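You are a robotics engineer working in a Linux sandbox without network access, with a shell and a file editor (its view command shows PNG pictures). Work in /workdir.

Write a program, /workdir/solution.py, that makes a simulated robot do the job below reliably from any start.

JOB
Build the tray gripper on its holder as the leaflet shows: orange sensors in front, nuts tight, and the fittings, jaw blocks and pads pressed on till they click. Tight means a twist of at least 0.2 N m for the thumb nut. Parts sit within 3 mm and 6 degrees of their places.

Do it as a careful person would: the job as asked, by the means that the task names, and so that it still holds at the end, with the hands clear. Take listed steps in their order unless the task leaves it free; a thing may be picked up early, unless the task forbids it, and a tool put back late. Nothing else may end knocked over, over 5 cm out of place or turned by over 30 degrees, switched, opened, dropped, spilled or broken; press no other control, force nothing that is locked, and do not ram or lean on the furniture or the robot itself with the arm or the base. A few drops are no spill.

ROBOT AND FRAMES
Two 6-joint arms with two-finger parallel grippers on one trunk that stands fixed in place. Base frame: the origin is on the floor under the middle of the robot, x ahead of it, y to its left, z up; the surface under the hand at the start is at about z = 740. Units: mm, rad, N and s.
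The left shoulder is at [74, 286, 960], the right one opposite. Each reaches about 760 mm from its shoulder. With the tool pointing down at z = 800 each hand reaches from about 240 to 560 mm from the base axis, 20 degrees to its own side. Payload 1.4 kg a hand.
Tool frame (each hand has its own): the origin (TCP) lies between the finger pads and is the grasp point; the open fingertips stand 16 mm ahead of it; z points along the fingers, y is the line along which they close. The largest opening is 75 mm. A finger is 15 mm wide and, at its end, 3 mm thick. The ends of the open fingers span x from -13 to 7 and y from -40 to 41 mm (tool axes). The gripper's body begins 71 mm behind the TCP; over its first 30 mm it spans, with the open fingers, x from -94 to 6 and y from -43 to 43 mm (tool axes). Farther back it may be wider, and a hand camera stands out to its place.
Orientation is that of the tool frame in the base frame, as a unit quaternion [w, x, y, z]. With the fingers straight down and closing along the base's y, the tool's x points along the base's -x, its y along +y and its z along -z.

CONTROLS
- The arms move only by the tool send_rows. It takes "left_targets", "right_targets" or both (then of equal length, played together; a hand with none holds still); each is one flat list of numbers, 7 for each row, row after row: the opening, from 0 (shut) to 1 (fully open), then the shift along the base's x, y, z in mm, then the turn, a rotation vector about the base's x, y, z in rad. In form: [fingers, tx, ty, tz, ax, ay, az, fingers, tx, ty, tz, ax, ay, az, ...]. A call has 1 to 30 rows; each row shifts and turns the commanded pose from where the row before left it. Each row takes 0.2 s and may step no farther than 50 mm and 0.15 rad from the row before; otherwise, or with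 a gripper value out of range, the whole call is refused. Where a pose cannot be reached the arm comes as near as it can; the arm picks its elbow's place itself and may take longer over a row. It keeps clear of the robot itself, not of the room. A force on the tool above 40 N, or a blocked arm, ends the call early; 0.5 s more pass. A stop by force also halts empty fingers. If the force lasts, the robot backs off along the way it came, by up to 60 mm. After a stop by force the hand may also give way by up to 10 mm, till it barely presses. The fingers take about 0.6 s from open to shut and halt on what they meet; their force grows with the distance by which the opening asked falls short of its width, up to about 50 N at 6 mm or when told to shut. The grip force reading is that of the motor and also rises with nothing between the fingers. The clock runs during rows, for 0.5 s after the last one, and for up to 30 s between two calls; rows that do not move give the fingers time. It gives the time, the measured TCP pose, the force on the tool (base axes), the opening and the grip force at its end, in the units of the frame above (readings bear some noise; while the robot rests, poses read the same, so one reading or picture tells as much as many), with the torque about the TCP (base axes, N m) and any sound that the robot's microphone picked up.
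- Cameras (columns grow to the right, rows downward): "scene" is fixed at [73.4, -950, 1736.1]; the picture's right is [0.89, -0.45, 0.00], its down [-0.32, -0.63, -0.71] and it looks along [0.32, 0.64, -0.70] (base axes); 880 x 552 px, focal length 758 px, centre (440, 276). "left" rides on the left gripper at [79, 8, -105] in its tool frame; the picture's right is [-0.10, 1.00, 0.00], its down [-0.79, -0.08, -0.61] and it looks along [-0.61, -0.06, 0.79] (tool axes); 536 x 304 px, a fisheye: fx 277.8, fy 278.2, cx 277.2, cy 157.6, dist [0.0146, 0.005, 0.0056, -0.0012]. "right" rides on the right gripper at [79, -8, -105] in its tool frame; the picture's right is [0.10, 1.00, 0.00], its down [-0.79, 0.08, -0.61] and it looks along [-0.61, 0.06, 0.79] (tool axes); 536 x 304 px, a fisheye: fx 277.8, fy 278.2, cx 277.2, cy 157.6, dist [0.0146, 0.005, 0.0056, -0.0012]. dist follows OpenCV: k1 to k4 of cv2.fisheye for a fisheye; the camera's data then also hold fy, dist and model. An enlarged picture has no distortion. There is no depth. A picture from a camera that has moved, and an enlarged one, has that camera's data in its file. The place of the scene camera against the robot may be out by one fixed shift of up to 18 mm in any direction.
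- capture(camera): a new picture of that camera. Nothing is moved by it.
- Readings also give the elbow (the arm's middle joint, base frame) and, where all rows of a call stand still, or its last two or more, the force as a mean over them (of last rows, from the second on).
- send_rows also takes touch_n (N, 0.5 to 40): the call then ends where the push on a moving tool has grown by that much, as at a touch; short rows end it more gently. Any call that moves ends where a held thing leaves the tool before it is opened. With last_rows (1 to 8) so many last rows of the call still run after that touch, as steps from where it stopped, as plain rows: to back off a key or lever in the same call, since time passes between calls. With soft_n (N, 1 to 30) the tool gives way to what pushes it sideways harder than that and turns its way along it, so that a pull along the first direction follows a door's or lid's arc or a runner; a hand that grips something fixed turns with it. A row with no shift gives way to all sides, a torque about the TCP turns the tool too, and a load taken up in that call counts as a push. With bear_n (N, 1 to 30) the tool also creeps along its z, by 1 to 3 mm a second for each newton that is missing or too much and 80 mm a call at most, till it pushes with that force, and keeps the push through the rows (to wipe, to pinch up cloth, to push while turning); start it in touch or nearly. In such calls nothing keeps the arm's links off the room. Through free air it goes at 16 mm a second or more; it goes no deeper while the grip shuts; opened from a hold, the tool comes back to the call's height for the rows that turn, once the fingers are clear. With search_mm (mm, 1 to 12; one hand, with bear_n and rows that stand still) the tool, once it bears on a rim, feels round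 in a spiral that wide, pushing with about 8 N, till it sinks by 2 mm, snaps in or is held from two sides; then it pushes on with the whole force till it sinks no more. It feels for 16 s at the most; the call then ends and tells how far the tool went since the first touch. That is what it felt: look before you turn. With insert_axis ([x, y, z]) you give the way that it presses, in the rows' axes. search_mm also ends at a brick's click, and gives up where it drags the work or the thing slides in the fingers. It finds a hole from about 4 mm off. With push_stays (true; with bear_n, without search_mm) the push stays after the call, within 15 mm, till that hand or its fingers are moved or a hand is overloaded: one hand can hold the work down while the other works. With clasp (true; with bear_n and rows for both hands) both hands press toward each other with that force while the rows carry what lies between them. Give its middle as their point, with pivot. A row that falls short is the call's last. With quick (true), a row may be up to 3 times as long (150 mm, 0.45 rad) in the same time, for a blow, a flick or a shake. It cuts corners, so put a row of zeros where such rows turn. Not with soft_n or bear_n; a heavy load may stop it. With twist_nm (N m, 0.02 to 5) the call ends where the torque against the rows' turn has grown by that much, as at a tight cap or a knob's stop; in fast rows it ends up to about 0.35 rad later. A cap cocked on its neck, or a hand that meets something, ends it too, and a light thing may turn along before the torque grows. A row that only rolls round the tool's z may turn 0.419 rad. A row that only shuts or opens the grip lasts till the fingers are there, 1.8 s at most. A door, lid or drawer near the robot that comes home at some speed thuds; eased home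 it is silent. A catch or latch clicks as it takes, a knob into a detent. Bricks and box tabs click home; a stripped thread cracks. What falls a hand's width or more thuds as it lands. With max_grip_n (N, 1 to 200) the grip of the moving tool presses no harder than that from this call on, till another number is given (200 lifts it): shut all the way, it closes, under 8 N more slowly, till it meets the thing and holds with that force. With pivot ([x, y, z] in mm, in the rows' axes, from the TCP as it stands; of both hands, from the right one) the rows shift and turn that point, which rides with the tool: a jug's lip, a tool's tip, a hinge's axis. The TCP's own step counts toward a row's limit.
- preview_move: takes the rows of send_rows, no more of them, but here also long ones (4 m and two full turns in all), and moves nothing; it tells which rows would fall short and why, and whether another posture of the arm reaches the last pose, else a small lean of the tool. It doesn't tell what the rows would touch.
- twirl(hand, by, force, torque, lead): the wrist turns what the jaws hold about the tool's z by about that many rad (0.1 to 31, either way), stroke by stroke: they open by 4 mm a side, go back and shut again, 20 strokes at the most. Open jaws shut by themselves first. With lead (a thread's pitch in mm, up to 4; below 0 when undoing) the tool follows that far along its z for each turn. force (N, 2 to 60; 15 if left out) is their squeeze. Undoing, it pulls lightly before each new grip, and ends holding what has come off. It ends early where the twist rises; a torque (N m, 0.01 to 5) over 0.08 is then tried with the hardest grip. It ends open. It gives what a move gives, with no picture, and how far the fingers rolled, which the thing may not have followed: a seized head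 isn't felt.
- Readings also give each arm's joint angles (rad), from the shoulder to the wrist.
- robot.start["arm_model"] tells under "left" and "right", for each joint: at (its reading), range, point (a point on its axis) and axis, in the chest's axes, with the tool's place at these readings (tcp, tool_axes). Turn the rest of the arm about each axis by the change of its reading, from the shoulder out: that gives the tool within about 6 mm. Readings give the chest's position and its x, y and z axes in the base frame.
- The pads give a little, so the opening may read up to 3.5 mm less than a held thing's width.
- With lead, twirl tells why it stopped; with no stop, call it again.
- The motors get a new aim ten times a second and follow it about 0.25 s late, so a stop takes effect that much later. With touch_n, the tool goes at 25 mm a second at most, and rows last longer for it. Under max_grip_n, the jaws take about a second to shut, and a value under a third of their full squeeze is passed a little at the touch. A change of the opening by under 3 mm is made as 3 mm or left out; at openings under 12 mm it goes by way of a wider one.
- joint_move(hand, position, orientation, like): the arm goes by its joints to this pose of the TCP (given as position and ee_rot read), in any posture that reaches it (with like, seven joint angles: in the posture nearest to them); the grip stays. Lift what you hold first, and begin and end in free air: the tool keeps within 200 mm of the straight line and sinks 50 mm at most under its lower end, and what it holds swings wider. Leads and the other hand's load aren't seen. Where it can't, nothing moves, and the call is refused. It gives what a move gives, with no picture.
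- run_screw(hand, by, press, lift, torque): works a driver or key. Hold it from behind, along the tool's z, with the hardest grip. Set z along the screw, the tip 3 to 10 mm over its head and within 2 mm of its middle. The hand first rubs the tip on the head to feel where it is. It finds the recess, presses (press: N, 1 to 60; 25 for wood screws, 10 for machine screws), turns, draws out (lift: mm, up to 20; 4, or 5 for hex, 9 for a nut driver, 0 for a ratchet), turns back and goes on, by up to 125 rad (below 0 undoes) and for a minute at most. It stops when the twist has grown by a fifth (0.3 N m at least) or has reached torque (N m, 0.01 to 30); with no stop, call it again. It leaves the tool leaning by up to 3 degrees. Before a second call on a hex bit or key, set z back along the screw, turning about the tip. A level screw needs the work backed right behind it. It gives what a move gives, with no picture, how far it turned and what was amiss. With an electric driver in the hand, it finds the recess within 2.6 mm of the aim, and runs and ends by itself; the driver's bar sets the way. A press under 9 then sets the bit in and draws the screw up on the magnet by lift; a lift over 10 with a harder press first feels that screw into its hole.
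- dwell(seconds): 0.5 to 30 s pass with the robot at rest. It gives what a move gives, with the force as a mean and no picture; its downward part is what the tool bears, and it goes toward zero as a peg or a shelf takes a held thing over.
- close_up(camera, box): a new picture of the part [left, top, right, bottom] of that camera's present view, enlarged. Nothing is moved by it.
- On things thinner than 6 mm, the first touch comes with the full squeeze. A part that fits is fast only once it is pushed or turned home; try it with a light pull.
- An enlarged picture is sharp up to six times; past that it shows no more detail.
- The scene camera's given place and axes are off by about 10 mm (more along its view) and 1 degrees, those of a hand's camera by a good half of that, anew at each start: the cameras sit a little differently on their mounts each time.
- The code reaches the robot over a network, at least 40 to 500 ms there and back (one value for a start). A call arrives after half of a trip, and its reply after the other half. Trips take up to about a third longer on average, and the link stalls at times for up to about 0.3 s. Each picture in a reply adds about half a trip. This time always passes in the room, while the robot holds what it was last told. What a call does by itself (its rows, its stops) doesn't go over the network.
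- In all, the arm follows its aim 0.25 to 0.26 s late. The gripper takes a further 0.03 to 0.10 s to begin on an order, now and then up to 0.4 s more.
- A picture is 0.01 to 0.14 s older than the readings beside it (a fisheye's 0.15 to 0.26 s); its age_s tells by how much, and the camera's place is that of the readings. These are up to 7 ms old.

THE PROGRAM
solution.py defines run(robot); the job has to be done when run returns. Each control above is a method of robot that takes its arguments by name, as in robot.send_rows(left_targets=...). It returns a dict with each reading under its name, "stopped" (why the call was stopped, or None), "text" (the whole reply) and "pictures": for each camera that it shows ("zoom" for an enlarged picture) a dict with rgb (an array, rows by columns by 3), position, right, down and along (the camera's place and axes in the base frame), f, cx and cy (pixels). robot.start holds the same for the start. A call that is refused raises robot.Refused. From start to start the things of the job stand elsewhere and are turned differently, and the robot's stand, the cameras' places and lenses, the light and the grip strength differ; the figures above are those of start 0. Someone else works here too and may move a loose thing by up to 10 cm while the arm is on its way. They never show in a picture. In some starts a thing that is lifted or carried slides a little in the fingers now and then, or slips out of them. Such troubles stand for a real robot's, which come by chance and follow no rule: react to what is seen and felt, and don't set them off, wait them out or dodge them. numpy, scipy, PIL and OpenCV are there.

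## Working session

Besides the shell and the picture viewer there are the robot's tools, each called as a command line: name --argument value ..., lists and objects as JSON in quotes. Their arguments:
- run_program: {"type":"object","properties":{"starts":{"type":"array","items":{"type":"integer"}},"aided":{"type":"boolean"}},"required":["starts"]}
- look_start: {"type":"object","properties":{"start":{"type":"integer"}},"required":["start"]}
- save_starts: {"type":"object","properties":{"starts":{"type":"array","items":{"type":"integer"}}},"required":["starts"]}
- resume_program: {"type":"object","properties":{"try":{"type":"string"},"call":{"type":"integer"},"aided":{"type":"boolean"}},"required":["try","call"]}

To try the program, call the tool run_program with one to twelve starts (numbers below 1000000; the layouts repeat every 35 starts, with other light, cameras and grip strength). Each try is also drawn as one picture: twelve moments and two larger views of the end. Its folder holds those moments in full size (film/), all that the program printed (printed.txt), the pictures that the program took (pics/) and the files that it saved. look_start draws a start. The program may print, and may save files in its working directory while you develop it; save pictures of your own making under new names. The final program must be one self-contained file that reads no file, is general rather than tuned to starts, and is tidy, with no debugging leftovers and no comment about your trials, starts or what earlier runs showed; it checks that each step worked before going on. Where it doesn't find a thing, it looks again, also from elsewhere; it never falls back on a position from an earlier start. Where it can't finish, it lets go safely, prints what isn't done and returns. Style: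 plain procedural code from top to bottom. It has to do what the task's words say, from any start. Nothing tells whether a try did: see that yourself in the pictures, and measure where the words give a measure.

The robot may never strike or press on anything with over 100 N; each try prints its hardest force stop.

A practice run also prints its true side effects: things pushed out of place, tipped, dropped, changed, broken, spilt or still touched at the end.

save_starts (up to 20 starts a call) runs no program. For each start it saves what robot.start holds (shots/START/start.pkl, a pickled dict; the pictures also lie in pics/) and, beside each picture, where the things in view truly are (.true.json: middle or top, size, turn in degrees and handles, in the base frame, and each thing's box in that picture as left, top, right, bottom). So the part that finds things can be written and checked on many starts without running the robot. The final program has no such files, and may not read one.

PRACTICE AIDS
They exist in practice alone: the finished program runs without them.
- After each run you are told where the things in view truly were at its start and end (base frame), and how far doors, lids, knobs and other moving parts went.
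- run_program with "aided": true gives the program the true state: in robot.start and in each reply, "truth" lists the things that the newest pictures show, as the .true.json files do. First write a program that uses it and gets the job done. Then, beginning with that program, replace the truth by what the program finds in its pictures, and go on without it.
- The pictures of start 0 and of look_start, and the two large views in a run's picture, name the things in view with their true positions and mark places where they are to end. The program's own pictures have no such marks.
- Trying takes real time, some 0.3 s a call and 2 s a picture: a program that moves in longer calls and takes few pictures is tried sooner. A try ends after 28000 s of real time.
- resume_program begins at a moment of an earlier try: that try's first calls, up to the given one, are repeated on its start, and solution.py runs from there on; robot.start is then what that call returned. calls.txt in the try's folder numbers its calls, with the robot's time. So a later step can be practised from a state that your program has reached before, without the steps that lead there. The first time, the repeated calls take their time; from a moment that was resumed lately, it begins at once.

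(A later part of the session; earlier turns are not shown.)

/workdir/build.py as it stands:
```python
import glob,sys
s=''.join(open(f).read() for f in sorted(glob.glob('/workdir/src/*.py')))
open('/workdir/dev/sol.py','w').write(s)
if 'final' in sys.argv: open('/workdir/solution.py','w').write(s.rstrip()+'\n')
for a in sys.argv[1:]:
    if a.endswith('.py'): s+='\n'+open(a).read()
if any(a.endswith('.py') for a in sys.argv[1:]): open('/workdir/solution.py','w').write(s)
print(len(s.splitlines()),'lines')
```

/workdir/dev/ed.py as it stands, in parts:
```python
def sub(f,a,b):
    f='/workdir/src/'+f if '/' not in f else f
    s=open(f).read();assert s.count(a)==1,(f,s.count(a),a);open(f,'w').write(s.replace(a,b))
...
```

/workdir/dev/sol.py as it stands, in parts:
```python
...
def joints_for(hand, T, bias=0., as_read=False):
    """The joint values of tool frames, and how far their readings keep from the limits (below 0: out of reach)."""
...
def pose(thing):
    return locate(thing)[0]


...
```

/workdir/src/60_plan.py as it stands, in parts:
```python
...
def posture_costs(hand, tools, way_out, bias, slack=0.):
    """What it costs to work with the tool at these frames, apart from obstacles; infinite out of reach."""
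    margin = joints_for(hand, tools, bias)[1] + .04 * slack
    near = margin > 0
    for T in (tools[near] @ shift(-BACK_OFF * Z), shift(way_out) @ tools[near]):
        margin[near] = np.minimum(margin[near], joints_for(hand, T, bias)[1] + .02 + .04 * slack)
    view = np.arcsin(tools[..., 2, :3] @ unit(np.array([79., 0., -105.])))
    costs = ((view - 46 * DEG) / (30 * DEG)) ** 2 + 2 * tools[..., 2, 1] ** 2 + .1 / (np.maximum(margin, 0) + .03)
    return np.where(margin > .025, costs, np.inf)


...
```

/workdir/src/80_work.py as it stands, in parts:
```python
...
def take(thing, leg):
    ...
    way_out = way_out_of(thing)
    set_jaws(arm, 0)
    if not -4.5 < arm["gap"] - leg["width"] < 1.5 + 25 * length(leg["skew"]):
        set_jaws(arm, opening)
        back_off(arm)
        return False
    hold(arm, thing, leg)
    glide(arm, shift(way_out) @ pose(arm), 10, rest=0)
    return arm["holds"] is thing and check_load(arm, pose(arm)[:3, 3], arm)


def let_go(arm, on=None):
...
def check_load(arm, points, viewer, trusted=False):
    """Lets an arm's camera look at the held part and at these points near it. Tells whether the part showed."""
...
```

```bash
cd /workdir/dev; cat > /tmp/p44.py <<'E'
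from ed import *
sub('80_work.py','''    return arm["holds"] is thing and check_load(arm, pose(arm)[:3, 3], arm)
''','''    check_load(arm, pose(arm)[:3, 3], arm)
    return arm["holds"] is thing
''')
sub('60_plan.py','''    margin = joints_for(hand, tools, bias)[1] + .04 * slack
    near = margin > 0
''','''    q, margin = joints_for(hand, tools, bias)
    margin, stretch = margin + .04 * slack, np.maximum(.7 - q[..., 2], 0) / .25
    near = margin > 0
''')
sub('60_plan.py','''+ 2 * tools[..., 2, 1] ** 2 + .1 / (np.maximum(margin, 0) + .03)''','''+ 2 * tools[..., 2, 1] ** 2 + stretch ** 2 + .1 / (np.maximum(margin, 0) + .03)''')
E
cat ed.py; PYTHONPATH=. python3 /tmp/p44.py; cd ..; python3 build.py dev/hook.py; cd dev; (OMP_NUM_THREADS=1 timeout 500 python3 tl.py "[5,14,16]" 0 all | cut -c1-1100 &  OMP_NUM_THREADS=1 timeout 500 python3 tl.py "[19,0]" 0 all | cut -c1-1100; wait)
```

```text
def sub(f,a,b):
    f='/workdir/src/'+f if '/' not in f else f
    s=open(f).read();assert s.count(a)==1,(f,s.count(a),a);open(f,'w').write(s.replace(a,b))
def func(f,name,new):
    "replace a top-level function"
    import re
    f='/workdir/src/'+f if '/' not in f else f
    s=open(f).read();m=re.search(r'^def '+name+r'\(.*?(?=^\S|\Z)',s,re.S|re.M);assert m,name
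    m=re.search(r'^def '+name+r'\([^\n]*\n(?:(?:[ \t][^\n]*)?\n)*',s,re.M)
    open(f,'w').write(s[:m.start()]+(new.strip('\n')+'\n\n\n' if new.strip() else '')+s[m.end():])
2640 lines
19 0 [531. 150.] 10s legs 22: dowel l[3 w8 t18s0>t18s0] | dowel r[7 w8 t54s0>t54s0] | adapter NUDGE(l t36s22 [-37.  37.]->[-41.  32.   0.] pred[-7. 17.  0.] -46.0 tilt0.0>-42.5 tilt0.1 4s) l[16 w52 t36s0>t36s0] l[2 w52 t0s0>t0s0] | head l[2 w52 t0s0>t0s0] | nut l[3 w25 t18s0>t18s0] | nut l[3 w25 t9s0>t9s0] | fitting l[3 w15 t18s0>t18s0] | fitting l[3 w15 t27s0>t27s0] | jaw l[5 w24 t36s0>t36s0] | jaw l[4 w24 t36s0>t36s0 sl0.5 sk0,-15 0s] | buffer l[3 w16 t27s0>t27s0] | buffer l[6 w16 t45s0>t45s0] | sensor l[3 w13 t27s0>t27s0] | sensor l[4 w13 t36s0>t36s0] | plate l[6 w4 t45s1>t45s0] | plate l[7 w4 t54s1>t54s0] | pin r[6 w14 t-39s30>t-64s60] | pin l[9 w14 t52s30>t60s45] | pad r[8 w16 t45s0>t45s0] | pad r[14 w16 t39s12>t36s0 sl1 sk-12,15 1s] l[3 w16 t27s0>t27s0]
0 0 [431. -50.] 5s legs 22: dowel r[2 w8 t9s0>t9s0] | dowel r[3 w8 t9s0>t9s0] | adapter l[11 w52 t18s0>t18s0] l[3 w52 t18s0>t18s0] | head l[9 w52 t9s0>t9s0] l[2 w52 t18s0>t18s0] | nut r[2 w25 t9s0>t9s0] | nut r[3 w25 t9s0>t9s0] | fitting r[2 w15 t9s0>t9s0] | fitting r[2 w15 t9s0>t9s0] | jaw l[4 w24 t36s0>t36s0] | jaw l[3 w24 t27s0>t27s0] | buffer r[3 w16 t9s0>t9s0] | buffer l[3 w16 t27s0>t27s0] | sensor r[2 w13 t9s0>t9s0] | sensor r[2 w13 t9s0>t9s0] | plate r[2 w4 t18s1>t18s0] | plate r[3 w4 t27s1>t27s0] | pin r[3 w14 t0s0>t0s0] | pin r[4 w14 t0s0>t30s30] | pad r[2 w16 t18s0>t18s0] | pad r[3 w16 t29s12>t27s0 sl0.5 sk-12,0 1s]
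5 0 [531. 100.] 6s legs 23: dowel l[3 w8 t18s0>t18s0] | dowel l[5 w8 t36s0>t36s0] | adapter l[3 w52 t18s0>t18s0] | head l[10 w52 t18s0>t18s0] l[3 w52 t0s0>t0s0] | nut l[3 w25 t18s0>t18s0] | nut l[3 w25 t18s0>t18s0] | fitting l[3 w15 t27s0>t27s0] | fitting l[4 w15 t36s0>t36s0] | jaw l[3 w24 t27s0>t27s0] | jaw l[3 w24 t18s0>t18s0] | buffer l[4 w16 t36s0>t36s0] | buffer r[12 w16 t27s0>t27s0] l[3 w16 t27s0>t27s0] | sensor r[3 w13 t27s0>t27s0] | sensor l[4 w13 t36s0>t36s0] | plate r[5 w4 t36s1>t36s0] | plate l[8 w4 t54s1>t54s0] | pin r[5 w14 t-39s30>t-51s45] | pin l[9 w14 t52s30>t60s45] | pad r[7 w16 t36s0>t36s0] | pad r[11 w16 t-23s12>t-18s0 sl1 sk-12,-15 1s] l[3 w16 t27s0>t27s0]
14 0 [531. -50.] 5s legs 22: dowel r[3 w8 t18s0>t18s0] | dowel r[6 w8 t45s0>t45s0] | adapter l[7 w52 t45s0>t45s0] | head r[3 w52 t27s0>t27s0] | nut r[3 w25 t18s0>t18s0] | nut l[3 w25 t27s0>t27s0] | fitting r[3 w15 t18s0>t18s0] | fitting r[3 w15 t27s0>t27s0] | jaw l[24 w32 t45s0>t-45s0] l[10 w24 t-18s0>t72s0] | jaw l[17 w32 t39s12>t-54s0 sl1 sk-12,15 1s] r[5 w24 t-45s0>t45s0] | buffer r[3 w16 t27s0>t27s0] | buffer r[7 w16 t45s0>t45s0 sl1 sk0,0 0s] | sensor r[2 w13 t9s0>t9s0] | sensor r[3 w13 t27s0>t27s0] | plate r[3 w4 t27s1>t27s0] | plate r[5 w4 t36s1>t36s0] | pin r[4 w14 t-17s15>t-17s15] | pin r[5 w14 t0s0>t45s45] | pad r[3 w16 t27s0>t27s0] | pad r[8 w16 t45s0>t45s0]
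16 0 [481.  50.] 7s legs 24: dowel l[3 w8 t18s0>t18s0] | dowel l[2 w8 t9s0>t9s0] | adapter l[2 w52 t9s0>t9s0] | head l[2 w52 t9s0>t9s0] | nut l[3 w25 t18s0>t18s0] | nut l[2 w25 t9s0>t9s0] | fitting r[3 w15 t27s0>t27s0] | fitting r[3 w15 t27s0>t27s0] | jaw r[27 w32 t36s0>t-54s0] r[15 w24 t63s0>t-27s0] r[3 w24 t18s0>t18s0] | jaw l[28 w32 t-36s0>t54s0] l[4 w24 t-54s0>t36s0] | buffer r[3 w16 t27s0>t27s0] | buffer l[5 w16 t45s0>t45s0] | sensor r[2 w13 t9s0>t9s0] | sensor r[3 w13 t27s0>t27s0] | plate r[3 w4 t27s1>t27s0] | plate r[7 w4 t54s1>t54s0] | pin r[5 w14 t-39s30>t-39s30] | pin l[9 w14 t59s30>t54s0] | pad r[3 w16 t27s0>t27s0] | pad r[15 w16 t48s12>t45s0 sl1 sk12,-15 1s] l[2 w16 t18s0>t18s0]
```

```bash
cd /workdir; df -h /workdir | tail -1; du -sh runs
```

```text
/dev/vda        252G  7.3G   74G   9% /
5.4G	runs
```

run_program --starts '[19,16,14,5,0,4]' --aided true

```text
start 19: the program ran to its end; ended at 1353 s after 841 calls; force stops 3, the hardest at 43 N; side effects: none; picture: runs/024_start19/film.png
truly, at the start (base frame, mm): adapter plate middle [684.0, 168.0, 745.0], turned -136.0 degrees; gripper head middle [418.0, 418.0, 760.0], turned 142.0 degrees; dowel pin middle [524.0, 262.0, 755.0], turned 159.0 degrees; finger plate middle [590.0, -43.0, 799.0], turned -90.0 degrees; lock pin middle [535.0, -174.0, 764.0], turned 90.0 degrees; tray sensor middle [401.0, -154.0, 768.0], turned -90.0 degrees; rubber buffer middle [503.0, -198.0, 760.0], turned -71.0 degrees; dowel pin middle [550.0, -280.0, 755.0], turned 81.0 degrees; finger plate middle [590.0, -87.0, 799.0], turned -90.0 degrees; lock pin middle [535.0, -226.0, 764.0], turned 90.0 degrees; tray sensor middle [449.0, -154.0, 768.0], turned -90.0 degrees; rubber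 buffer middle [351.0, -92.0, 756.0], turned 164.0 degrees; thumb nut middle [449.0, 175.0, 747.0], turned -79.0 degrees; air fitting middle [401.0, -106.0, 763.0], turned -90.0 degrees; jaw block middle [692.0, 332.0, 756.0], turned -79.0 degrees; finger pad middle [639.0, -130.0, 749.0], turned 117.0 degrees
truly, at the end (base frame, mm): adapter plate middle [530.0, 150.0, 785.0], turned -89.0 degrees; gripper head middle [529.0, 150.0, 810.0], turned -90.0 degrees; finger plate middle [529.0, 225.0, 889.0], turned -91.0 degrees; lock pin middle [529.0, 67.0, 844.0], turned 177.0 degrees; tray sensor middle [482.0, 226.0, 865.0], turned -92.0 degrees; rubber buffer middle [576.0, 224.0, 858.0], turned -72.0 degrees; finger plate middle [529.0, 76.0, 889.0], turned 89.0 degrees; tray sensor middle [483.0, 76.0, 865.0], turned -107.0 degrees; rubber buffer middle [576.0, 74.0, 858.0], turned -163.0 degrees; thumb nut middle [530.0, 192.0, 829.0], turned -101.0 degrees; air fitting middle [523.0, 136.0, 827.0], turned -118.0 degrees; jaw block middle [530.0, 75.0, 838.0], turned -91.0 degrees; finger pad middle [639.0, -130.0, 749.0], turned 117.0 degrees; thumb nut middle [530.0, 108.0, 829.0], turned -84.0 degrees; air fitting middle [523.0, 164.0, 827.0], turned -119.0 degrees; jaw block middle [529.0, 225.0, 838.0], turned -91.0 degrees
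olution.py", line 2608, in w
    try: r=f(*a,**k)
           ~^^^^^^^^
  File "solution.py", line 1306, in find_fallen
    for fit in fallen_fits(pic, kind, starts):
               ~~~~~~~~~~~^^^^^^^^^^^^^^^^^^^
  File "solution.py", line 1292, in fallen_fits
    for T in starts + homes + cast_about(new, kind):
                              ~~~~~~~~~~^^^^^^^^^^^
  File "solution.py", line 1255, in cast_about
    guesses.append(lay_on_edges(new, kind, attitude, ways[near], floors[near], turns[near]))
                   ~~~~~~~~~~~~^^^^^^^^^^^^^^^^^^^^^^^^^^^^^^^^^^^^^^^^^^^^^^^^^^^^^^^^^^^^
  File "solution.py", line 1231, in lay_on_edges
    chosen = every[((wanted == turns[:, None]) + random.random((len(turns), len(keep)))).argmax(1)]
                   ~~~~~~~~~~~~~~~~~~~~~~~~~~~~~~~~~~~~~~~~~~~~~~~~~~~~~~~~~~~~~~~~~~~~~~~~~~~~^^^
ValueError: attempt to get argmax of an empty sequence

missing ['pad']
real 2339 s, clock 1353, calls 841, pics 238

start 16: the program ran to its end; ended at 1052 s after 663 calls; force stops 0; side effects: none; picture: runs/024_start16/film.png
truly, at the start (base frame, mm): adapter plate middle [493.0, 397.0, 745.0], turned 75.0 degrees; gripper head middle [325.0, 327.0, 760.0], turned 87.0 degrees; dowel pin middle [351.0, 127.0, 755.0], turned -133.0 degrees; finger plate middle [540.0, -143.0, 799.0], turned -90.0 degrees; lock pin middle [485.0, -274.0, 764.0], turned 90.0 degrees; tray sensor middle [351.0, -254.0, 768.0], turned -90.0 degrees; rubber buffer middle [484.0, -147.0, 757.0], turned -22.0 degrees; dowel pin middle [341.0, 179.0, 755.0], turned 61.0 degrees; finger plate middle [540.0, -186.0, 799.0], turned -90.0 degrees; lock pin middle [485.0, -326.0, 764.0], turned 90.0 degrees; tray sensor middle [399.0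, -254.0, 768.0], turned -90.0 degrees; rubber buffer middle [365.0, -419.0, 756.0], turned -38.0 degrees; thumb nut middle [425.0, 192.0, 747.0], turned -87.0 degrees; air fitting middle [351.0, -206.0, 763.0], turned -90.0 degrees; jaw block middle [589.0, 34.0, 752.0], turned 179.0 degrees; finger pad middle [567.0, -254.0, 749.0], turned -79.0 degrees
truly, at the end (base frame, mm): adapter plate middle [479.0, 50.0, 785.0], turned -90.0 degrees; gripper head middle [479.0, 51.0, 810.0], turned -90.0 degrees; dowel pin middle [495.0, 37.0, 783.0], turned -82.0 degrees; finger plate middle [480.0, 126.0, 889.0], turned -90.0 degrees; lock pin middle [479.0, 134.0, 844.0], turned 3.0 degrees; tray sensor middle [432.0, 126.0, 865.0], turned -120.0 degrees; rubber buffer middle [527.0, 126.0, 858.0], turned -26.0 degrees; dowel pin middle [495.0, 63.0, 783.0], turned 67.0 degrees; finger plate middle [479.0, -26.0, 889.0], turned -90.0 degrees; lock pin middle [479.0, -32.0, 844.0], turned 9.0 degrees; tray sensor middle [432.0, -24.0, 865.0], turned -90.0 degrees; rubber buffer middle [526.0, -24.0, 858.0], turned -31.0 degrees; thumb nut middle [480.0, 92.0, 829.0], turned -137.0 degrees; air fitting middle [473.0, 65.0, 827.0], turned -120.0 degrees; jaw block middle [479.0, -24.0, 838.0], turned -90.0 degrees; finger pad middle [479.0, -28.0, 943.0], turned -90.0 degrees
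The tray gripper is built.
missing []
real 1751 s, clock 1052, calls 663, pics 192

start 14: the program ran to its end; ended at 1358 s after 805 calls; force stops 1, the hardest at 48 N; side effects: none; picture: runs/024_start14/film.png
truly, at the start (base frame, mm): adapter plate middle [491.0, 234.0, 745.0], turned -97.0 degrees; gripper head middle [403.0, 149.0, 760.0], turned -91.0 degrees; dowel pin middle [486.0, -502.0, 755.0], turned 161.0 degrees; finger plate middle [590.0, -243.0, 799.0], turned -90.0 degrees; lock pin middle [535.0, -374.0, 764.0], turned 90.0 degrees; tray sensor middle [401.0, -354.0, 768.0], turned -90.0 degrees; rubber buffer middle [524.0, -161.0, 757.0], turned 115.0 degrees; dowel pin middle [698.0, -488.0, 755.0], turned -164.0 degrees; finger plate middle [590.0, -287.0, 799.0], turned -90.0 degrees; lock pin middle [535.0, -426.0, 764.0], turned 90.0 degrees; tray sensor middle [449.0, -354.0, 768.0], turned -90.0 degrees; rubber buffer middle [352.0, -369.0, 756.0], turned 8.0 degrees; thumb nut middle [467.0, 88.0, 747.0], turned -177.0 degrees; air fitting middle [401.0, -306.0, 763.0], turned -90.0 degrees; jaw block middle [625.0, 99.0, 752.0], turned -10.0 degrees; finger pad middle [612.0, -332.0, 749.0], turned -63.0 degrees
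truly, at the end (base frame, mm): adapter plate middle [530.0, -50.0, 785.0], turned -90.0 degrees; gripper head middle [530.0, -50.0, 810.0], turned -90.0 degrees; dowel pin middle [545.0, -63.0, 783.0], turned 167.0 degrees; finger plate middle [530.0, 25.0, 889.0], turned -89.0 degrees; lock pin middle [530.0, 33.0, 844.0], turned 179.0 degrees; tray sensor middle [441.0, -16.0, 747.0], turned 48.0 degrees; rubber buffer middle [577.0, 25.0, 858.0], turned 102.0 degrees; finger plate middle [530.0, -125.0, 889.0], turned -90.0 degrees; lock pin middle [530.0, -133.0, 844.0], turned 170.0 degrees; tray sensor middle [483.0, 25.0, 865.0], turned -30.0 degrees; rubber buffer middle [577.0, -125.0, 858.0], turned 75.0 degrees; thumb nut middle [530.0, -8.0, 829.0], turned 148.0 degrees; air fitting middle [524.0, -36.0, 827.0], turned -91.0 degrees; jaw block middle [530.0, 25.0, 838.0], turned 91.0 degrees; finger pad middle [530.0, -125.0, 943.0], turned -90.0 degrees; thumb nut middle [530.0, -92.0, 829.0], turned 65.0 degrees
The tray gripper is built.
missing []
real 2505 s, clock 1358, calls 805, pics 220

start 5: the program ran to its end; ended at 1218 s after 702 calls; force stops 0; side effects: none; picture: runs/024_start5/film.png
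truly, at the start (base frame, mm): adapter plate middle [427.0, 452.0, 745.0], turned 31.0 degrees; gripper head middle [600.0, 238.0, 760.0], turned -173.0 degrees; dowel pin middle [395.0, -42.0, 755.0], turned 171.0 degrees; finger plate middle [590.0, -93.0, 799.0], turned -90.0 degrees; lock pin middle [535.0, -224.0, 764.0], turned 90.0 degrees; tray sensor middle [401.0, -204.0, 768.0], turned -90.0 degrees; rubber buffer middle [611.0, -262.0, 757.0], turned 70.0 degrees; dowel pin middle [503.0, -144.0, 755.0], turned -56.0 degrees; finger plate middle [590.0, -137.0, 799.0], turned -90.0 degrees; lock pin middle [535.0, -276.0, 764.0], turned 90.0 degrees; tray sensor middle [449.0, -204.0, 768.0], turned -90.0 degrees; rubber buffer middle [355.0, 103.0, 756.0], turned 32.0 degrees; thumb nut middle [358.0, 183.0, 747.0], turned 127.0 degrees; air fitting middle [401.0, -156.0, 763.0], turned -90.0 degrees; jaw block middle [595.0, 359.0, 756.0], turned -115.0 degrees; finger pad middle [705.0, -231.0, 749.0], turned -93.0 degrees
truly, at the end (base frame, mm): adapter plate middle [530.0, 101.0, 785.0], turned -90.0 degrees; gripper head middle [530.0, 100.0, 810.0], turned -90.0 degrees; finger plate middle [530.0, 174.0, 889.0], turned -89.0 degrees; tray sensor middle [483.0, 174.0, 865.0], turned -90.0 degrees; rubber buffer middle [577.0, 175.0, 858.0], turned 87.0 degrees; finger plate middle [531.0, 25.0, 889.0], turned -90.0 degrees; lock pin middle [531.0, 17.0, 844.0], turned 10.0 degrees; tray sensor middle [484.0, 24.0, 865.0], turned -90.0 degrees; rubber buffer middle [578.0, 25.0, 858.0], turned 73.0 degrees; thumb nut middle [530.0, 142.0, 829.0], turned 80.0 degrees; air fitting middle [525.0, 86.0, 827.0], turned -105.0 degrees; jaw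 block middle [531.0, 25.0, 838.0], turned -90.0 degrees; finger pad middle [530.0, 174.0, 943.0], turned -89.0 degrees; thumb nut middle [530.0, 58.0, 829.0], turned -109.0 degrees; air fitting middle [524.0, 114.0, 827.0], turned -103.0 degrees; jaw block middle [530.0, 175.0, 838.0], turned 91.0 degrees
The tray gripper is built.
missing []
real 1966 s, clock 1218, calls 702, pics 210

start 0: the program ran to its end; ended at 1084 s after 637 calls; force stops 0; side effects: none; picture: runs/024_start0/film.png
truly, at the start (base frame, mm): adapter plate middle [550.0, 69.0, 745.0], turned 164.0 degrees; gripper head middle [370.0, 222.0, 760.0], turned 110.0 degrees; dowel pin middle [256.0, -340.0, 755.0], turned 124.0 degrees; finger plate middle [490.0, -243.0, 799.0], turned -90.0 degrees; lock pin middle [435.0, -374.0, 764.0], turned 90.0 degrees; tray sensor middle [301.0, -354.0, 768.0], turned -90.0 degrees; rubber buffer middle [252.0, -224.0, 757.0], turned -43.0 degrees; dowel pin middle [384.0, -195.0, 755.0], turned 56.0 degrees; finger plate middle [490.0, -287.0, 799.0], turned -90.0 degrees; lock pin middle [435.0, -426.0, 764.0], turned 90.0 degrees; tray sensor middle [349.0, -354.0, 768.0], turned -90.0 degrees; rubber buffer middle [527.0, -151.0, 756.0], turned -81.0 degrees; thumb nut middle [318.0, -47.0, 747.0], turned -47.0 degrees; air fitting middle [301.0, -306.0, 763.0], turned -90.0 degrees; jaw block middle [586.0, 166.0, 756.0], turned -90.0 degrees; finger pad middle [567.0, -321.0, 749.0], turned 140.0 degrees
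truly, at the end (base frame, mm): adapter plate middle [430.0, -49.0, 785.0], turned -90.0 degrees; gripper head middle [430.0, -50.0, 810.0], turned -90.0 degrees; dowel pin middle [445.0, -37.0, 783.0], turned 170.0 degrees; finger plate middle [430.0, 25.0, 889.0], turned -90.0 degrees; lock pin middle [430.0, 33.0, 844.0], turned 177.0 degrees; tray sensor middle [383.0, 26.0, 865.0], turned -91.0 degrees; rubber buffer middle [476.0, 25.0, 858.0], turned -42.0 degrees; dowel pin middle [445.0, -63.0, 783.0], turned 83.0 degrees; finger plate middle [430.0, -125.0, 889.0], turned -90.0 degrees; lock pin middle [430.0, -133.0, 844.0], turned 9.0 degrees; tray sensor middle [383.0, -125.0, 865.0], turned -91.0 degrees; rubber buffer middle [477.0, -125.0, 858.0], turned -83.0 degrees; thumb nut middle [430.0, -92.0, 829.0], turned -85.0 degrees; air fitting middle [424.0, -36.0, 827.0], turned -16.0 degrees; jaw block middle [430.0, -125.0, 838.0], turned -90.0 degrees; finger pad middle [430.0, 25.0, 943.0], turned 90.0 degrees
The tray gripper is built.
missing []
real 1712 s, clock 1084, calls 637, pics 188

start 4: the program ran to its end; ended at 1241 s after 762 calls; force stops 0; side effects: none; picture: runs/024_start4/film.png
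truly, at the start (base frame, mm): adapter plate middle [481.0, 344.0, 745.0], turned -93.0 degrees; gripper head middle [320.0, 190.0, 760.0], turned -98.0 degrees; dowel pin middle [271.0, -46.0, 755.0], turned 162.0 degrees; finger plate middle [490.0, -243.0, 799.0], turned -90.0 degrees; lock pin middle [435.0, -374.0, 764.0], turned 90.0 degrees; tray sensor middle [301.0, -354.0, 768.0], turned -90.0 degrees; rubber buffer middle [409.0, -164.0, 757.0], turned -11.0 degrees; dowel pin middle [527.0, -82.0, 755.0], turned 66.0 degrees; finger plate middle [490.0, -286.0, 799.0], turned -90.0 degrees; lock pin middle [435.0, -426.0, 764.0], turned 90.0 degrees; tray sensor middle [349.0, -354.0, 768.0], turned -90.0 degrees; rubber buffer middle [668.0, -339.0, 756.0], turned 107.0 degrees; thumb nut middle [271.0, 50.0, 747.0], turned -15.0 degrees; air fitting middle [301.0, -306.0, 763.0], turned -90.0 degrees; jaw block middle [510.0, 86.0, 752.0], turned 14.0 degrees; finger pad middle [477.0, -322.0, 749.0], turned -89.0 degrees
truly, at the end (base frame, mm): adapter plate middle [429.0, -49.0, 785.0], turned -90.0 degrees; gripper head middle [430.0, -49.0, 810.0], turned -90.0 degrees; finger plate middle [430.0, -125.0, 889.0], turned -90.0 degrees; lock pin middle [430.0, -132.0, 844.0], turned -177.0 degrees; tray sensor middle [383.0, 25.0, 865.0], turned -89.0 degrees; rubber buffer middle [477.0, 26.0, 858.0], turned -21.0 degrees; finger plate middle [431.0, 26.0, 889.0], turned -89.0 degrees; tray sensor middle [383.0, -125.0, 865.0], turned -90.0 degrees; rubber buffer middle [477.0, -125.0, 858.0], turned 114.0 degrees; thumb nut middle [430.0, -92.0, 829.0], turned 164.0 degrees; air fitting middle [424.0, -35.0, 827.0], turned -15.0 degrees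; jaw block middle [431.0, 26.0, 838.0], turned 91.0 degrees; finger pad middle [431.0, 27.0, 943.0], turned -89.0 degrees; thumb nut middle [430.0, -8.0, 829.0], turned -22.0 degrees; jaw block middle [430.0, -124.0, 838.0], turned -90.0 degrees; finger pad middle [430.0, -125.0, 943.0], turned -90.0 degrees
The tray gripper is built.
missing []
real 2012 s, clock 1241, calls 762, pics 210
```

```bash
cd /workdir; python3 dev/sm.py 024_start14 024_start19 | sed 's/ sk0,0//g' | cut -c1-900
```

```text
== 024_start14
survey 90.2 p 29 
dowel c39 p29: [r t18s0>t18s0] L8.96 L5.97 p-0.7 @[0.1 0.1 0.3] y-0.0 t0.5  70s
dowel c71 p38: [r t45s0>t45s0] L5.93 p0.18 @[0. 0. 0.5] y-0.0 t0.3  51s
adapter c94 p45: [l t45s0>t45s0] L46.7 p-0.5 @[-0.3 0. -0. ] y-0.1 t0.1  59s
head c119 p53: [r t27s0>t27s0] L45.7 L41.1 p27.9 L27.4 p27.9 FEEL p-0.9 @[-0. 0.1 0.2] y-0.1 t0.3  104s
nut c153 p61: [r t18s0>t18s0] L6.41 p6.11 @[-0. 0.1 6.1] y45.0 t0.1 !travel(c179) !tighten(c179) STOP(c184 ow 9: the force on the tool passed its limit at 48 N (the re)  173s
nut c221 p74: [r t27s0>t27s0] L6.08 p5.97 @[0. 0. 6.3] y45.3 t0.2  162s
fitting c283 p86: [r t18s0>t18s0] L3.42 p1.02 L0.46 L-0.8 <snap> L-3.8 @[-0. -0. 0.] y-0.0 t0.2  71s
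fitting c310 p93: [r t18s0>t18s0] L4.96 p2.01 L-0.3 L-0.9 <snap> L-3.4 @[-0. 0. 0.1] y-0.0 t0.2  82s
jaw c340 p101: [l t45s0>t-45s0 LAY] [r t-27s0>t63s0] L4.77 p0.94 L-0.0 L-0.5 L-1.7 <snap> L-4.2 @[0.1 -0. -0.2] y0.0 t0.4  165s
jaw c390 p112: [l t-31s12>t63s0 sl1 sk12,15 LAY] [l t-54s0>t36s0] L1.64 p0.05 L-1.3 <snap> L-3.1 @[0.2 0.3 -0.1] y0.2 t0.6  132s
buffer c435 p123: [r t27s0>t26s0] L8.19 p-0.1 @[0.1 0.1 0.3] y-0.0 t0.5  57s
buffer c460 p131: [r t45s0>t44s0] L5.86 p1.98 L0.5 p0.52 @[0.1 -0. 0.1] y0.0 t0.3  62s
sensor c484 p138: [r t9s0>t9s0] L8.61 p0.83 @[-0. -0. 0.1] y-0.0 t0.4  49s
sensor c506 p145: [r t27s0>t27s0] L8.22 p0.46 @[-0.7 0. 1.3] y-0.0 t1.8  65s
plate c530 p153: [r t27s1>t27s0] L17.1 L16.9 L15.8 p16.3 L14.9 p14.7 FEEL p3.95 FEEL p1.7 !slide_in(c570) L20.1 !check_load(c583) <thud> <T : thud | stops so far: 1,> L8.88 p13.5 L13.2 p-1.1 !slide_in(c592) !check_load(c595) !check_load(c596) !check_load(c598) !check_load(c599) !bring(c599) !install(c599) PUT_AWAY !check_load(c601) [r t-6s1>t27s0] FORGET(plate c607) FALLEN !take(c607) [r t-18s2>t72s0] L11.2 p0.77 @[0. -0. -0.1] y0.0 t0.6  449s
plate c629 p179: [r t36s2>t36s0] L17.9 L16.7 p-0.3 @[-0. 0.1 -0.1] y-0.2 t1.5  94s
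pin c657 p187: [r t15s15>t0s0] !check_load(c668) !check_load(c669) !check_load(c671) L14.9 p-1.3 @[-0. 0. 0.] y0.0 t0.5  72s
pin c683 p196: [r t-1s0>t45s45] !check_load(c695) L9.89 p3.83 L-0.5 p-0.1 @[0. 0. 0.2] y-0.0 t0.8  89s
pad c709 p203: [r t28s0>t27s1] L4.13 p1.02 L-0.2 <snap> L-1.7 @[0. -0. 0.1] y-0.1 t0.6  106s
pad c736 p210: [r t36s0>t36s1] L7.09 L13.9 L12.7 L10.6 L13.3 L11.8 L10.5 L9.69 !find_mouth(c789) p11.0 L11.2 p13.3 FEEL p2.2 L1.01 <snap> L-1.6 @[0.1 0.1 0.1] y0.2 t0.4  298s
 missing [] 2504.7s
== 024_start19
survey 132.6 p 41  FORGET(dowel c18) GO_AND_SEE - GO_AND_SEE FALLEN
dowel c55 p41: [r t45s0>t45s0] L7.6 p-0.3 @[0. 0. 0.5] y-0.0 t0.2  59s
dowel c83 p49: [l t18s0>t18s0] L6.95 p1.19 @[0.1 -0. 0.2] y0.0 t0.3  48s
adapter c107 p56: NONE NUDGE FORGET(adapter c116) GO_AND_SEE FOUND [r t45s0>t45s0 sl1 LAY] [l t-9s0>t-9s0] L51.3 p-1.2 @[-0.2 0.1 0.4] y-0.2 t0.6  108s
head c156 p70: [l t-9s0>t-9s0] L44.3 L41.0 p25.7 L15.2 p-1.3 @[-0.2 0.4 0.6] y-0.1 t0.7  81s
nut c188 p78: [l t18s0>t18s0] L6.56 p6.21 @[0. -0. 6.3] y-37.1 t0.2 STOP(c227 row 14: the force on the tool passed its limit at 40 N (the) STOP(c241 row 13: the force on the tool passed its limit at 40 N (the)  253s
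nut c274 p92: [l t18s0>t18s0] L11.8 L9.65 p7.18 @[-0.2 -0. 6. ] y-53.1 t0.4  230s
fitting c355 p107: [l t18s0>t18s0] L5.27 p1.84 L0.52 L-0.1 <snap> L-1.9 @[-0. -0. 0.1] y0.0 t0.3  78s
fitting c383 p114: [l t27s0>t27s0] !check_load(c392) L5.44 p1.11 L0.55 L0.03 <snap> L-2.4 @[-0. -0. 0.1] y0.0 t0.5  76s
jaw c411 p121: [l t45s0>t45s0] <thud> STOP(c421 row 8: the held thing left the tool [reset] {'heard': 'thud') <T : thud | stops so far: 2,> FORGET(jaw c421) !travel(c421) !bring(c421) !install(c421) GO_AND_SEE FALLEN [l t36s0>t-54s0 LAY] [l t-9s0>t81s0] L2.61 p0.92 L1.09 L0.14 L-0.1 <snap> L-2.7 @[0.1 0.1 -0.2] y-0.8 t1.1  204s
jaw c476 p139: [l t54s0>t54s0] L5.25 p0.87 L0.27 L-0.1 L-2.3 STOP(c501 row 8: the force on the tool passed its limit at 43 N (the) L-9.0 @[0. -0.2 0.4] y0.9 t1.5 PRESS_ON_TOP <snap> @[-0. 0. 0.] y-1.4 t0.2  123s
buffer c516 p148: [l t36s0>t35s0] L13.6 L5.24 p0.53 @[0.1 0.1 0.3] y-0.0 t0.5  65s
buffer c544 p156: [l t54s0>t54s0] FORGET(buffer c546) - !take(c546) GO_AND_SEE FALLEN [l t54s0>t54s0] L6.49 p0.42 @[0.1 0.1 0.2] y-0.0 t0.5  82s
sensor c573 p166: [r t27s0>t27s0] <thud> STOP(c585 row 12: the held thing left the tool [reset] {'heard': 'thud) <T : thud | stops so far: 3,> FORGET(sensor c585) !travel(c585) !bring(c585) !install(c585) GO_AND_SEE FOUND [r t-22s15>t-22s15 LAY] [l t20s0>t-72s0] !check_load(c616) L5.31 p2.27 L0.55 p1.32 @[-0.1 0.1 0.4] y-0.0 t0.7  135s
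sensor c630 p181: [l t27s0>t27s0] !check_load(c643) L13.8 L8.84 p2.21 L1.67 p1.72 @[-0. -0. 0.2] y0.0 t0.6  103s
plate c662 p189: [r t45s2>t45s0] !bring(c675) !install(c675) PUT_AWAY [r t15s0>t54s0] FORGET(plate c684) FALLEN !take(c684) NONE NUDGE FORGET(plate c691) GO_AND_SEE FOUND [r t-9s0>t81s0] L20.6 L13.4 p0.41 @[-0. -0.1 -0.1] y0.0 t1.4  190s
plate c724 p207: [l t54s2>t54s0] L15.7 p-0.2 @[0. -0. -0.7] y0.2 t1.2  72s
pin c748 p214: [r t-40s30>t-64s60] L18.9 p-0.3 @[-0. -0.1 0.3] y-0.0 t1.2  86s
pin c773 p221: [r t-1s0>t0s0 LAY] !travel(c784) STOP(c785 row 2: the arm was blocked (forearm on something outside) [) !travel(c786) !set_down(c786) PUT_AWAY [r t18s0>t18s0 LAY] [l t0s0>t15s15] !check_load(c820) L24.9 L14.1 p0.94 @[-0.1 0. 0. ] y0.0 t0.9  199s
pad c836 p236: [r t45s0>t45s1] FORGET(pad c841) !!ValueError: attempt to get argmax of an empty sequence missing ['pad'] 2338.8s
```

```bash
cd /workdir; python3 dev/sm.py 024_start16 024_start5 024_start0 024_start4 | sed 's/ sk0,0//g; s/ y[-0-9.]* t/ t/' | cut -c1-420
```

```text
== 024_start16
survey 79.1 p 25 
dowel c35 p25: [l t18s0>t18s0] !check_load(c48) L7.46 p0.88 @[0.1 0. 0.3] t0.6  46s
dowel c58 p32: [l t9s0>t9s0] !check_load(c70) L7.07 p1.96 L1.8 p1.07 @[-0. -0.1 0.1] t0.4  52s
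adapter c83 p39: [l t9s0>t9s0] L52.6 L53.0 L48.0 p38.5 L38.6 p39.1 FEEL p-0.7 @[-0.3 0.1 -0.2] t0.2  99s
head c125 p49: [l t9s0>t9s0] L39.7 p26.7 L17.6 p-0.1 @[-0.3 0.2 -0.4] t0.5  68s
nut c153 p57: [l t18s0>t18s0] L13.5 L6.81 p6.22 @[0. 0.1 6.1] t0.1  174s
nut c214 p70: [l t9s0>t9s0] L6.55 p6.06 @[0. 0.1 6.2] t0.2  141s
fitting c266 p82: [r t27s0>t27s0] !check_load(c280) L2.47 p1.99 L1.39 L0.67 <snap> L-2.0 @[-0. -0. 0.] t0.5  63s
fitting c296 p89: [r t27s0>t27s0] L4.1 p1.15 L1.81 L0.89 <snap> L-1.7 @[-0. -0. 0.] t0.5  84s
jaw c326 p97: [l t-27s0>t63s0 LAY] [l t-54s0>t36s0] L3.34 p0.35 L-0.0 <snap> L-3.3 @[0.2 -0. -0.2] t0.3  133s
jaw c369 p108: [l t9s0>t9s0 LAY] [l t9s0>t90s90] L3.23 p-0.2 L-0.7 <snap> L-2.6 @[-0.1 -0. 0. ] t0.1  117s
buffer c411 p119: [r t27s0>t27s0] L9.3 p1.2 @[0. -0.1 -0. ] t0.3  50s
buffer c434 p126: [l t45s0>t45s0] L5.16 p0.57 @[0. -0. 0.3] t0.3  55s
sensor c458 p133: [r t18s0>t18s0] L10.6 L8.05 p0.03 @[-0. 0. 0.1] t0.5  74s
sensor c489 p142: [r t27s0>t27s0] L6.95 p1.73 @[-0. 0. 0.1] t0.5  58s
plate c513 p150: [r t27s2>t27s0] L15.3 p1.38 @[-0.1 -0. -0. ] t1.6  65s
plate c535 p158: [r t54s2>t54s0] L11.1 p0.03 @[0. 0. -0.5] t1.7  68s
pin c559 p165: [r t-40s30>t-51s45] !check_load(c571) L19.5 p-0.0 @[0.1 -0.1 2. ] t2.6  64s
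pin c581 p172: [l t60s30>t54s0] !check_load(c594) L19.0 p-0.7 @[-0. 0.1 0.1] t1.3  72s
pad c604 p178: [r t27s0>t27s1] L4.79 p1.68 L1.77 <snap> L-0.1 @[-0.1 -0.3 0. ] t1.0  84s
pad c632 p185: [r t45s0>t45s2] L0.74 p0.19 L0.23 <snap> L-2.6 @[0. 0.1 0. ] t0.4  100s
 missing [] 1751.5s
== 024_start5
survey 84.3 p 26 
dowel c37 p26: [l t18s0>t18s0] !check_load(c50) L9.99 L12.6 L5.68 p0.85 @[0.1 0. 0.3] t0.7  76s
dowel c72 p35: [l t36s0>t36s0] L5.51 p-0.1 @[0. 0. 0.4] t0.4  49s
adapter c93 p42: [l t18s0>t18s0] !check_load(c104) L51.3 p-0.8 @[-0. 0.2 -0.6] t0.5  54s
head c117 p50: [l t27s0>t27s0 LAY] [l t-9s0>t-9s0] STOP(c141 row 3: the held thing left the tool [reset]) FORGET(head c141) !check_load(c141) !take(c141) GO_AND_SEE FOUND [l t-9s0>t-9s0] L40.8 p-0.9 @[0.2 -0.1 0.2] t0.6  125s
nut c170 p66: [l t18s0>t18s0] L6.34 p5.98 @[0.1 0. 6.2] t0.3  165s
nut c229 p78: [l t18s0>t18s0] L5.95 p5.89 @[0. 0.1 6.1] t0.2 STOP(c277 row 8: the held thing left the tool [reset])  167s
fitting c291 p91: [l t27s0>t27s0] L3.48 p0.91 L0.65 L-0.6 <snap> L-2.5 @[-0. -0. 0.1] t0.4  80s
fitting c319 p98: [l t36s0>t36s0] !take(c324) [r t45s0>t45s0] L5.42 p2.25 L1.28 L1.83 <snap> L-1.6 @[-0.2 -0.1 0.5] t2.0  110s
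jaw c356 p108: [l t27s0>t27s0] L8.09 L2.74 p-0.4 L-1.1 <snap> L-2.6 @[0.1 -0.1 -0.1] t0.5  101s
jaw c389 p116: [l t27s0>t90s90] STOP(c397 row 3: the held thing left the tool [reset]) FORGET(jaw c397) !check_load(c397) !take(c397) GO_AND_SEE FALLEN [l t27s0>t90s90] L0.68 p-0.1 L-0.9 <snap> L-2.5 @[-0.1 -0. -0. ] t0.2  114s
buffer c427 p128: [l t36s0>t36s0] L5.86 p-0.1 @[0.1 0.1 0. ] t0.4  59s
buffer c449 p135: [r t54s0>t54s0] L4.0 p-0.5 @[0.1 -0. 0.1] t0.3  63s
sensor c474 p142: [r t27s0>t27s0] !check_load(c486) L6.6 p0.54 @[-0. -0. 0.] t0.5  54s
sensor c496 p149: [l t36s0>t36s0] !check_load(c506) !check_load(c509) L9.1 p0.28 @[-0.1 -0. -0.1] t0.5  72s
plate c520 p156: [r t36s1>t36s0] L15.3 p0.13 @[-0.1 0. -0.8] t1.2  72s
plate c543 p163: [l t54s2>t54s0] L15.6 p-0.2 @[0. 0.1 0.1] t0.3  75s
pin c566 p170: [r t-40s30>t-51s45] !check_load(c578) L19.4 p0.02 @[0. -0. 0.2] t0.8  64s
pin c588 p176: [l t60s30>t55s15] !take(c595) [l t53s30>t60s45] !check_load(c604) L17.2 p-0.9 @[-0. -0.4 1.2] t1.6  96s
pad c618 p185: [r t45s0>t45s1] !check_load(c630) L2.88 p1.79 L1.34 <snap> L-0.9 @[0.1 -0. 0.3] t0.3  87s
pad c646 p192: [r t36s0>t36s0 LAY] FORGET(pad c648) FALLEN !take(c648) [r t27s0>t27s0 LAY] [l t27s0>t27s0] FORGET(pad c666) - !take(c666) GO_AND_SEE GO_AND_SEE FOUND [l t27s0>t27s0] !check_load(c684) L3.45 p0.34 L-0.1 <snap> L-1.8 @[0. -0. -0.] t0.5  197s
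 missing [] 1966.3s
== 024_start0
survey 50.7 p 17 
dowel c21 p17: [r t9s0>t9s0] <thud> STOP(c31 row 10: the held thing left the tool [reset] {'heard': 'thud) <T : thud> FORGET(dowel c31) !travel(c31) !bring(c31) !install(c31) GO_AND_SEE - FALLEN [r t26s0>t27s0] !check_load(c50) L6.11 p-0.0 @[0. -0. -0.1] t0.2  89s
dowel c58 p30: [r t9s0>t9s0] L5.0 p1.3 @[0.1 -0.1 0.3] t0.6  50s
adapter c79 p37: [l t18s0>t18s0 LAY] [l t18s0>t18s0] L51.2 p0.52 @[-0.1 0.2 -0.3] t0.0  91s
head c117 p48: [l t9s0>t9s0 LAY] [r t18s0>t18s0] L39.7 p-0.3 @[-0.1 0.2 0.1] t0.4  92s
nut c155 p59: [r t9s0>t9s0] L6.8 p6.6 @[-0.1 0. 6.1] t0.1  149s
nut c209 p71: [r t0s0>t0s0] L7.54 p7.45 @[0.2 0. 6.1] t0.4  147s
fitting c261 p83: [r t9s0>t9s0] L7.02 p1.14 L0.23 L0.19 <snap> L-1.9 @[0. 0. 0.1] t0.1  54s
fitting c289 p90: [r t9s0>t9s0] L5.29 p1.53 L1.28 L0.33 <snap> L-1.3 @[-0. 0. 0.1] t0.1  72s
jaw c317 p97: [l t36s0>t36s0] L1.58 p1.73 L0.7 <snap> L-1.6 @[0.1 -0.1 0.2] t0.2  89s
jaw c344 p104: [l t9s0>t9s0] L2.94 p1.0 L0.48 <snap> L-1.2 @[0.1 0. 0.1] t0.2  72s
buffer c370 p111: [r t9s0>t9s0] L8.24 p0.46 @[-0. 0.1 -0.1] t0.4  52s
buffer c392 p118: [l t27s0>t27s0] L6.1 p0.81 @[-0.1 0. -0.1] t0.1  60s
sensor c415 p125: [r t9s0>t9s0] L7.45 p1.17 @[-0.5 -0.2 1.9] t0.8  48s
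sensor c438 p132: [r t9s0>t9s0] L8.61 p0.06 @[0. 0.1 0.3] t0.3  54s
plate c459 p139: [r t18s1>t18s0] L15.4 p-0.5 @[-0.1 0. -0.1] t0.4  65s
plate c481 p146: [r t27s2>t27s0] L13.1 p-0.9 @[-0.3 0.4 0.5] t6.0  66s
pin c505 p154: [r t0s0>t0s0] !check_load(c516) !check_load(c518) L16.1 p-0.6 GO_AND_SEE @[0. -0.1 0.3] t1.1  65s
pin c528 p162: [r t-1s0>t30s30] !check_load(c541) L24.2 L23.9 L24.5 L24.7 L12.0 p-0.7 @[0.1 0. 0.2] t0.6  152s
pad c577 p173: [r t18s0>t18s0] L5.46 p1.57 L-0.2 <snap> L-1.5 @[0.2 0.1 0.5] t0.7  90s
pad c605 p180: [r t27s0>t27s1] L5.24 p1.23 L0.83 <snap> L-1.0 @[0. 0.1 0. ] t0.8  99s
 missing [] 1711.8s
== 024_start4
survey 72.5 p 23 
dowel c31 p23: [r t9s0>t9s0] L9.19 L6.85 p0.2 @[-0. 0.1 0.2] t0.5  65s
dowel c62 p31: [r t9s0>t9s0] L12.3 L5.53 p0.8 @[-0.1 0.1 0.4] t0.8  54s
adapter c90 p39: [l t18s0>t18s0] L49.3 p-0.2 @[-0.5 0.2 -0.2] t0.1  54s
head c113 p46: [l t18s0>t18s0] !check_load(c125) L46.1 L45.8 L42.4 L42.8 L45.1 L36.2 p28.8 L28.4 p28.3 FEEL p-1.1 @[0.1 0.1 0.1] t0.3  141s
nut c171 p58: [r t9s0>t9s0] STOP(c183 row 1: the held thing left the tool [reset]) FORGET(nut c183) !travel(c183) !bring(c183) !install(c183) GO_AND_SEE FOUND [l t45s0>t-33s0 LAY] [l t-30s0>t72s0] STOP(c213 row 3: the held thing left the tool [reset]) FORGET(nut c213) !check_load(c213) !take(c213) GO_AND_SEE FOUND [l t27s0>t27s0] L5.69 p7.34 @[0. 0. 6.3] t0.2  246s
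nut c271 p83: [l t18s0>t18s0] L6.18 p6.08 @[-0. -0.1 6.2] t0.0  158s
fitting c328 p95: [r t9s0>t9s0] L7.66 p1.23 L0.99 L0.06 <snap> L-1.6 @[-0. -0. -0.] t0.3  77s
fitting c356 p102: [r t9s0>t9s0] L9.07 L8.66 p0.96 L-0.1 L-0.3 <snap> L-2.0 @[0. -0. 0.] t0.1  83s
jaw c389 p110: [l t36s0>t-54s0 LAY] [r t-45s0>t45s0] L1.87 p1.04 L0.31 L-0.1 <snap> L-2.2 @[0. -0. 0.3] t0.3  132s
jaw c437 p121: [l t18s0>t90s90] L1.94 p1.15 L0.86 L-0.0 <snap> L-1.5 @[-0.2 -0. 0. ] t0.2  94s
buffer c467 p128: [r t27s0>t27s0] L6.88 p1.1 @[0. -0.1 0.2] t0.3  53s
buffer c491 p135: [r t-18s0>t-18s0] FORGET(buffer c495) - !take(c496) GO_AND_SEE FOUND [r t45s0>t45s0] L8.74 p0.78 @[-0. 0. 0.1] t0.2  81s
sensor c522 p146: [r t9s0>t9s0] L6.8 p0.97 @[-0.6 0. 1.7] t0.9  48s
sensor c543 p153: [r t9s0>t9s0] L10.4 L4.56 p0.25 @[-0.4 0.3 1. ] t1.3  73s
plate c570 p161: [r t9s1>t9s0] L16.5 p-0.2 @[-0. 0. -0.2] t0.8  59s
plate c592 p168: [r t18s2>t18s0] !check_load(c605) L17.4 L17.4 L16.6 p-2.7 @[-0.1 -0. -0.5] t1.6  92s
pin c627 p177: [r t0s0>t0s0] !check_load(c638) !check_load(c638) !check_load(c640) !check_load(c640) !bring(c640) !install(c640) PUT_AWAY [r t-35s30>t-23s15] !check_load(c658) L26.2 L21.0 p4.63 L0.6 p0.76 @[0. 0. 0.4] t0.5  149s
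pin c677 p190: [r t0s0>t15s15] !check_load(c689) L11.8 p-0.7 @[0. -0. -0.1] t0.4  70s
pad c700 p196: [r t9s0>t9s1] L6.7 p0.03 L-0.8 <snap> L-2.2 @[0.5 -0. -1.1] t0.8  94s
pad c728 p203: [r t45s0>t45s2 sl1] L11.7 L3.19 p0.84 L0.38 <snap> L-1.4 @[0. 0. 0.2] t0.3  112s
 missing [] 2012.2s
```

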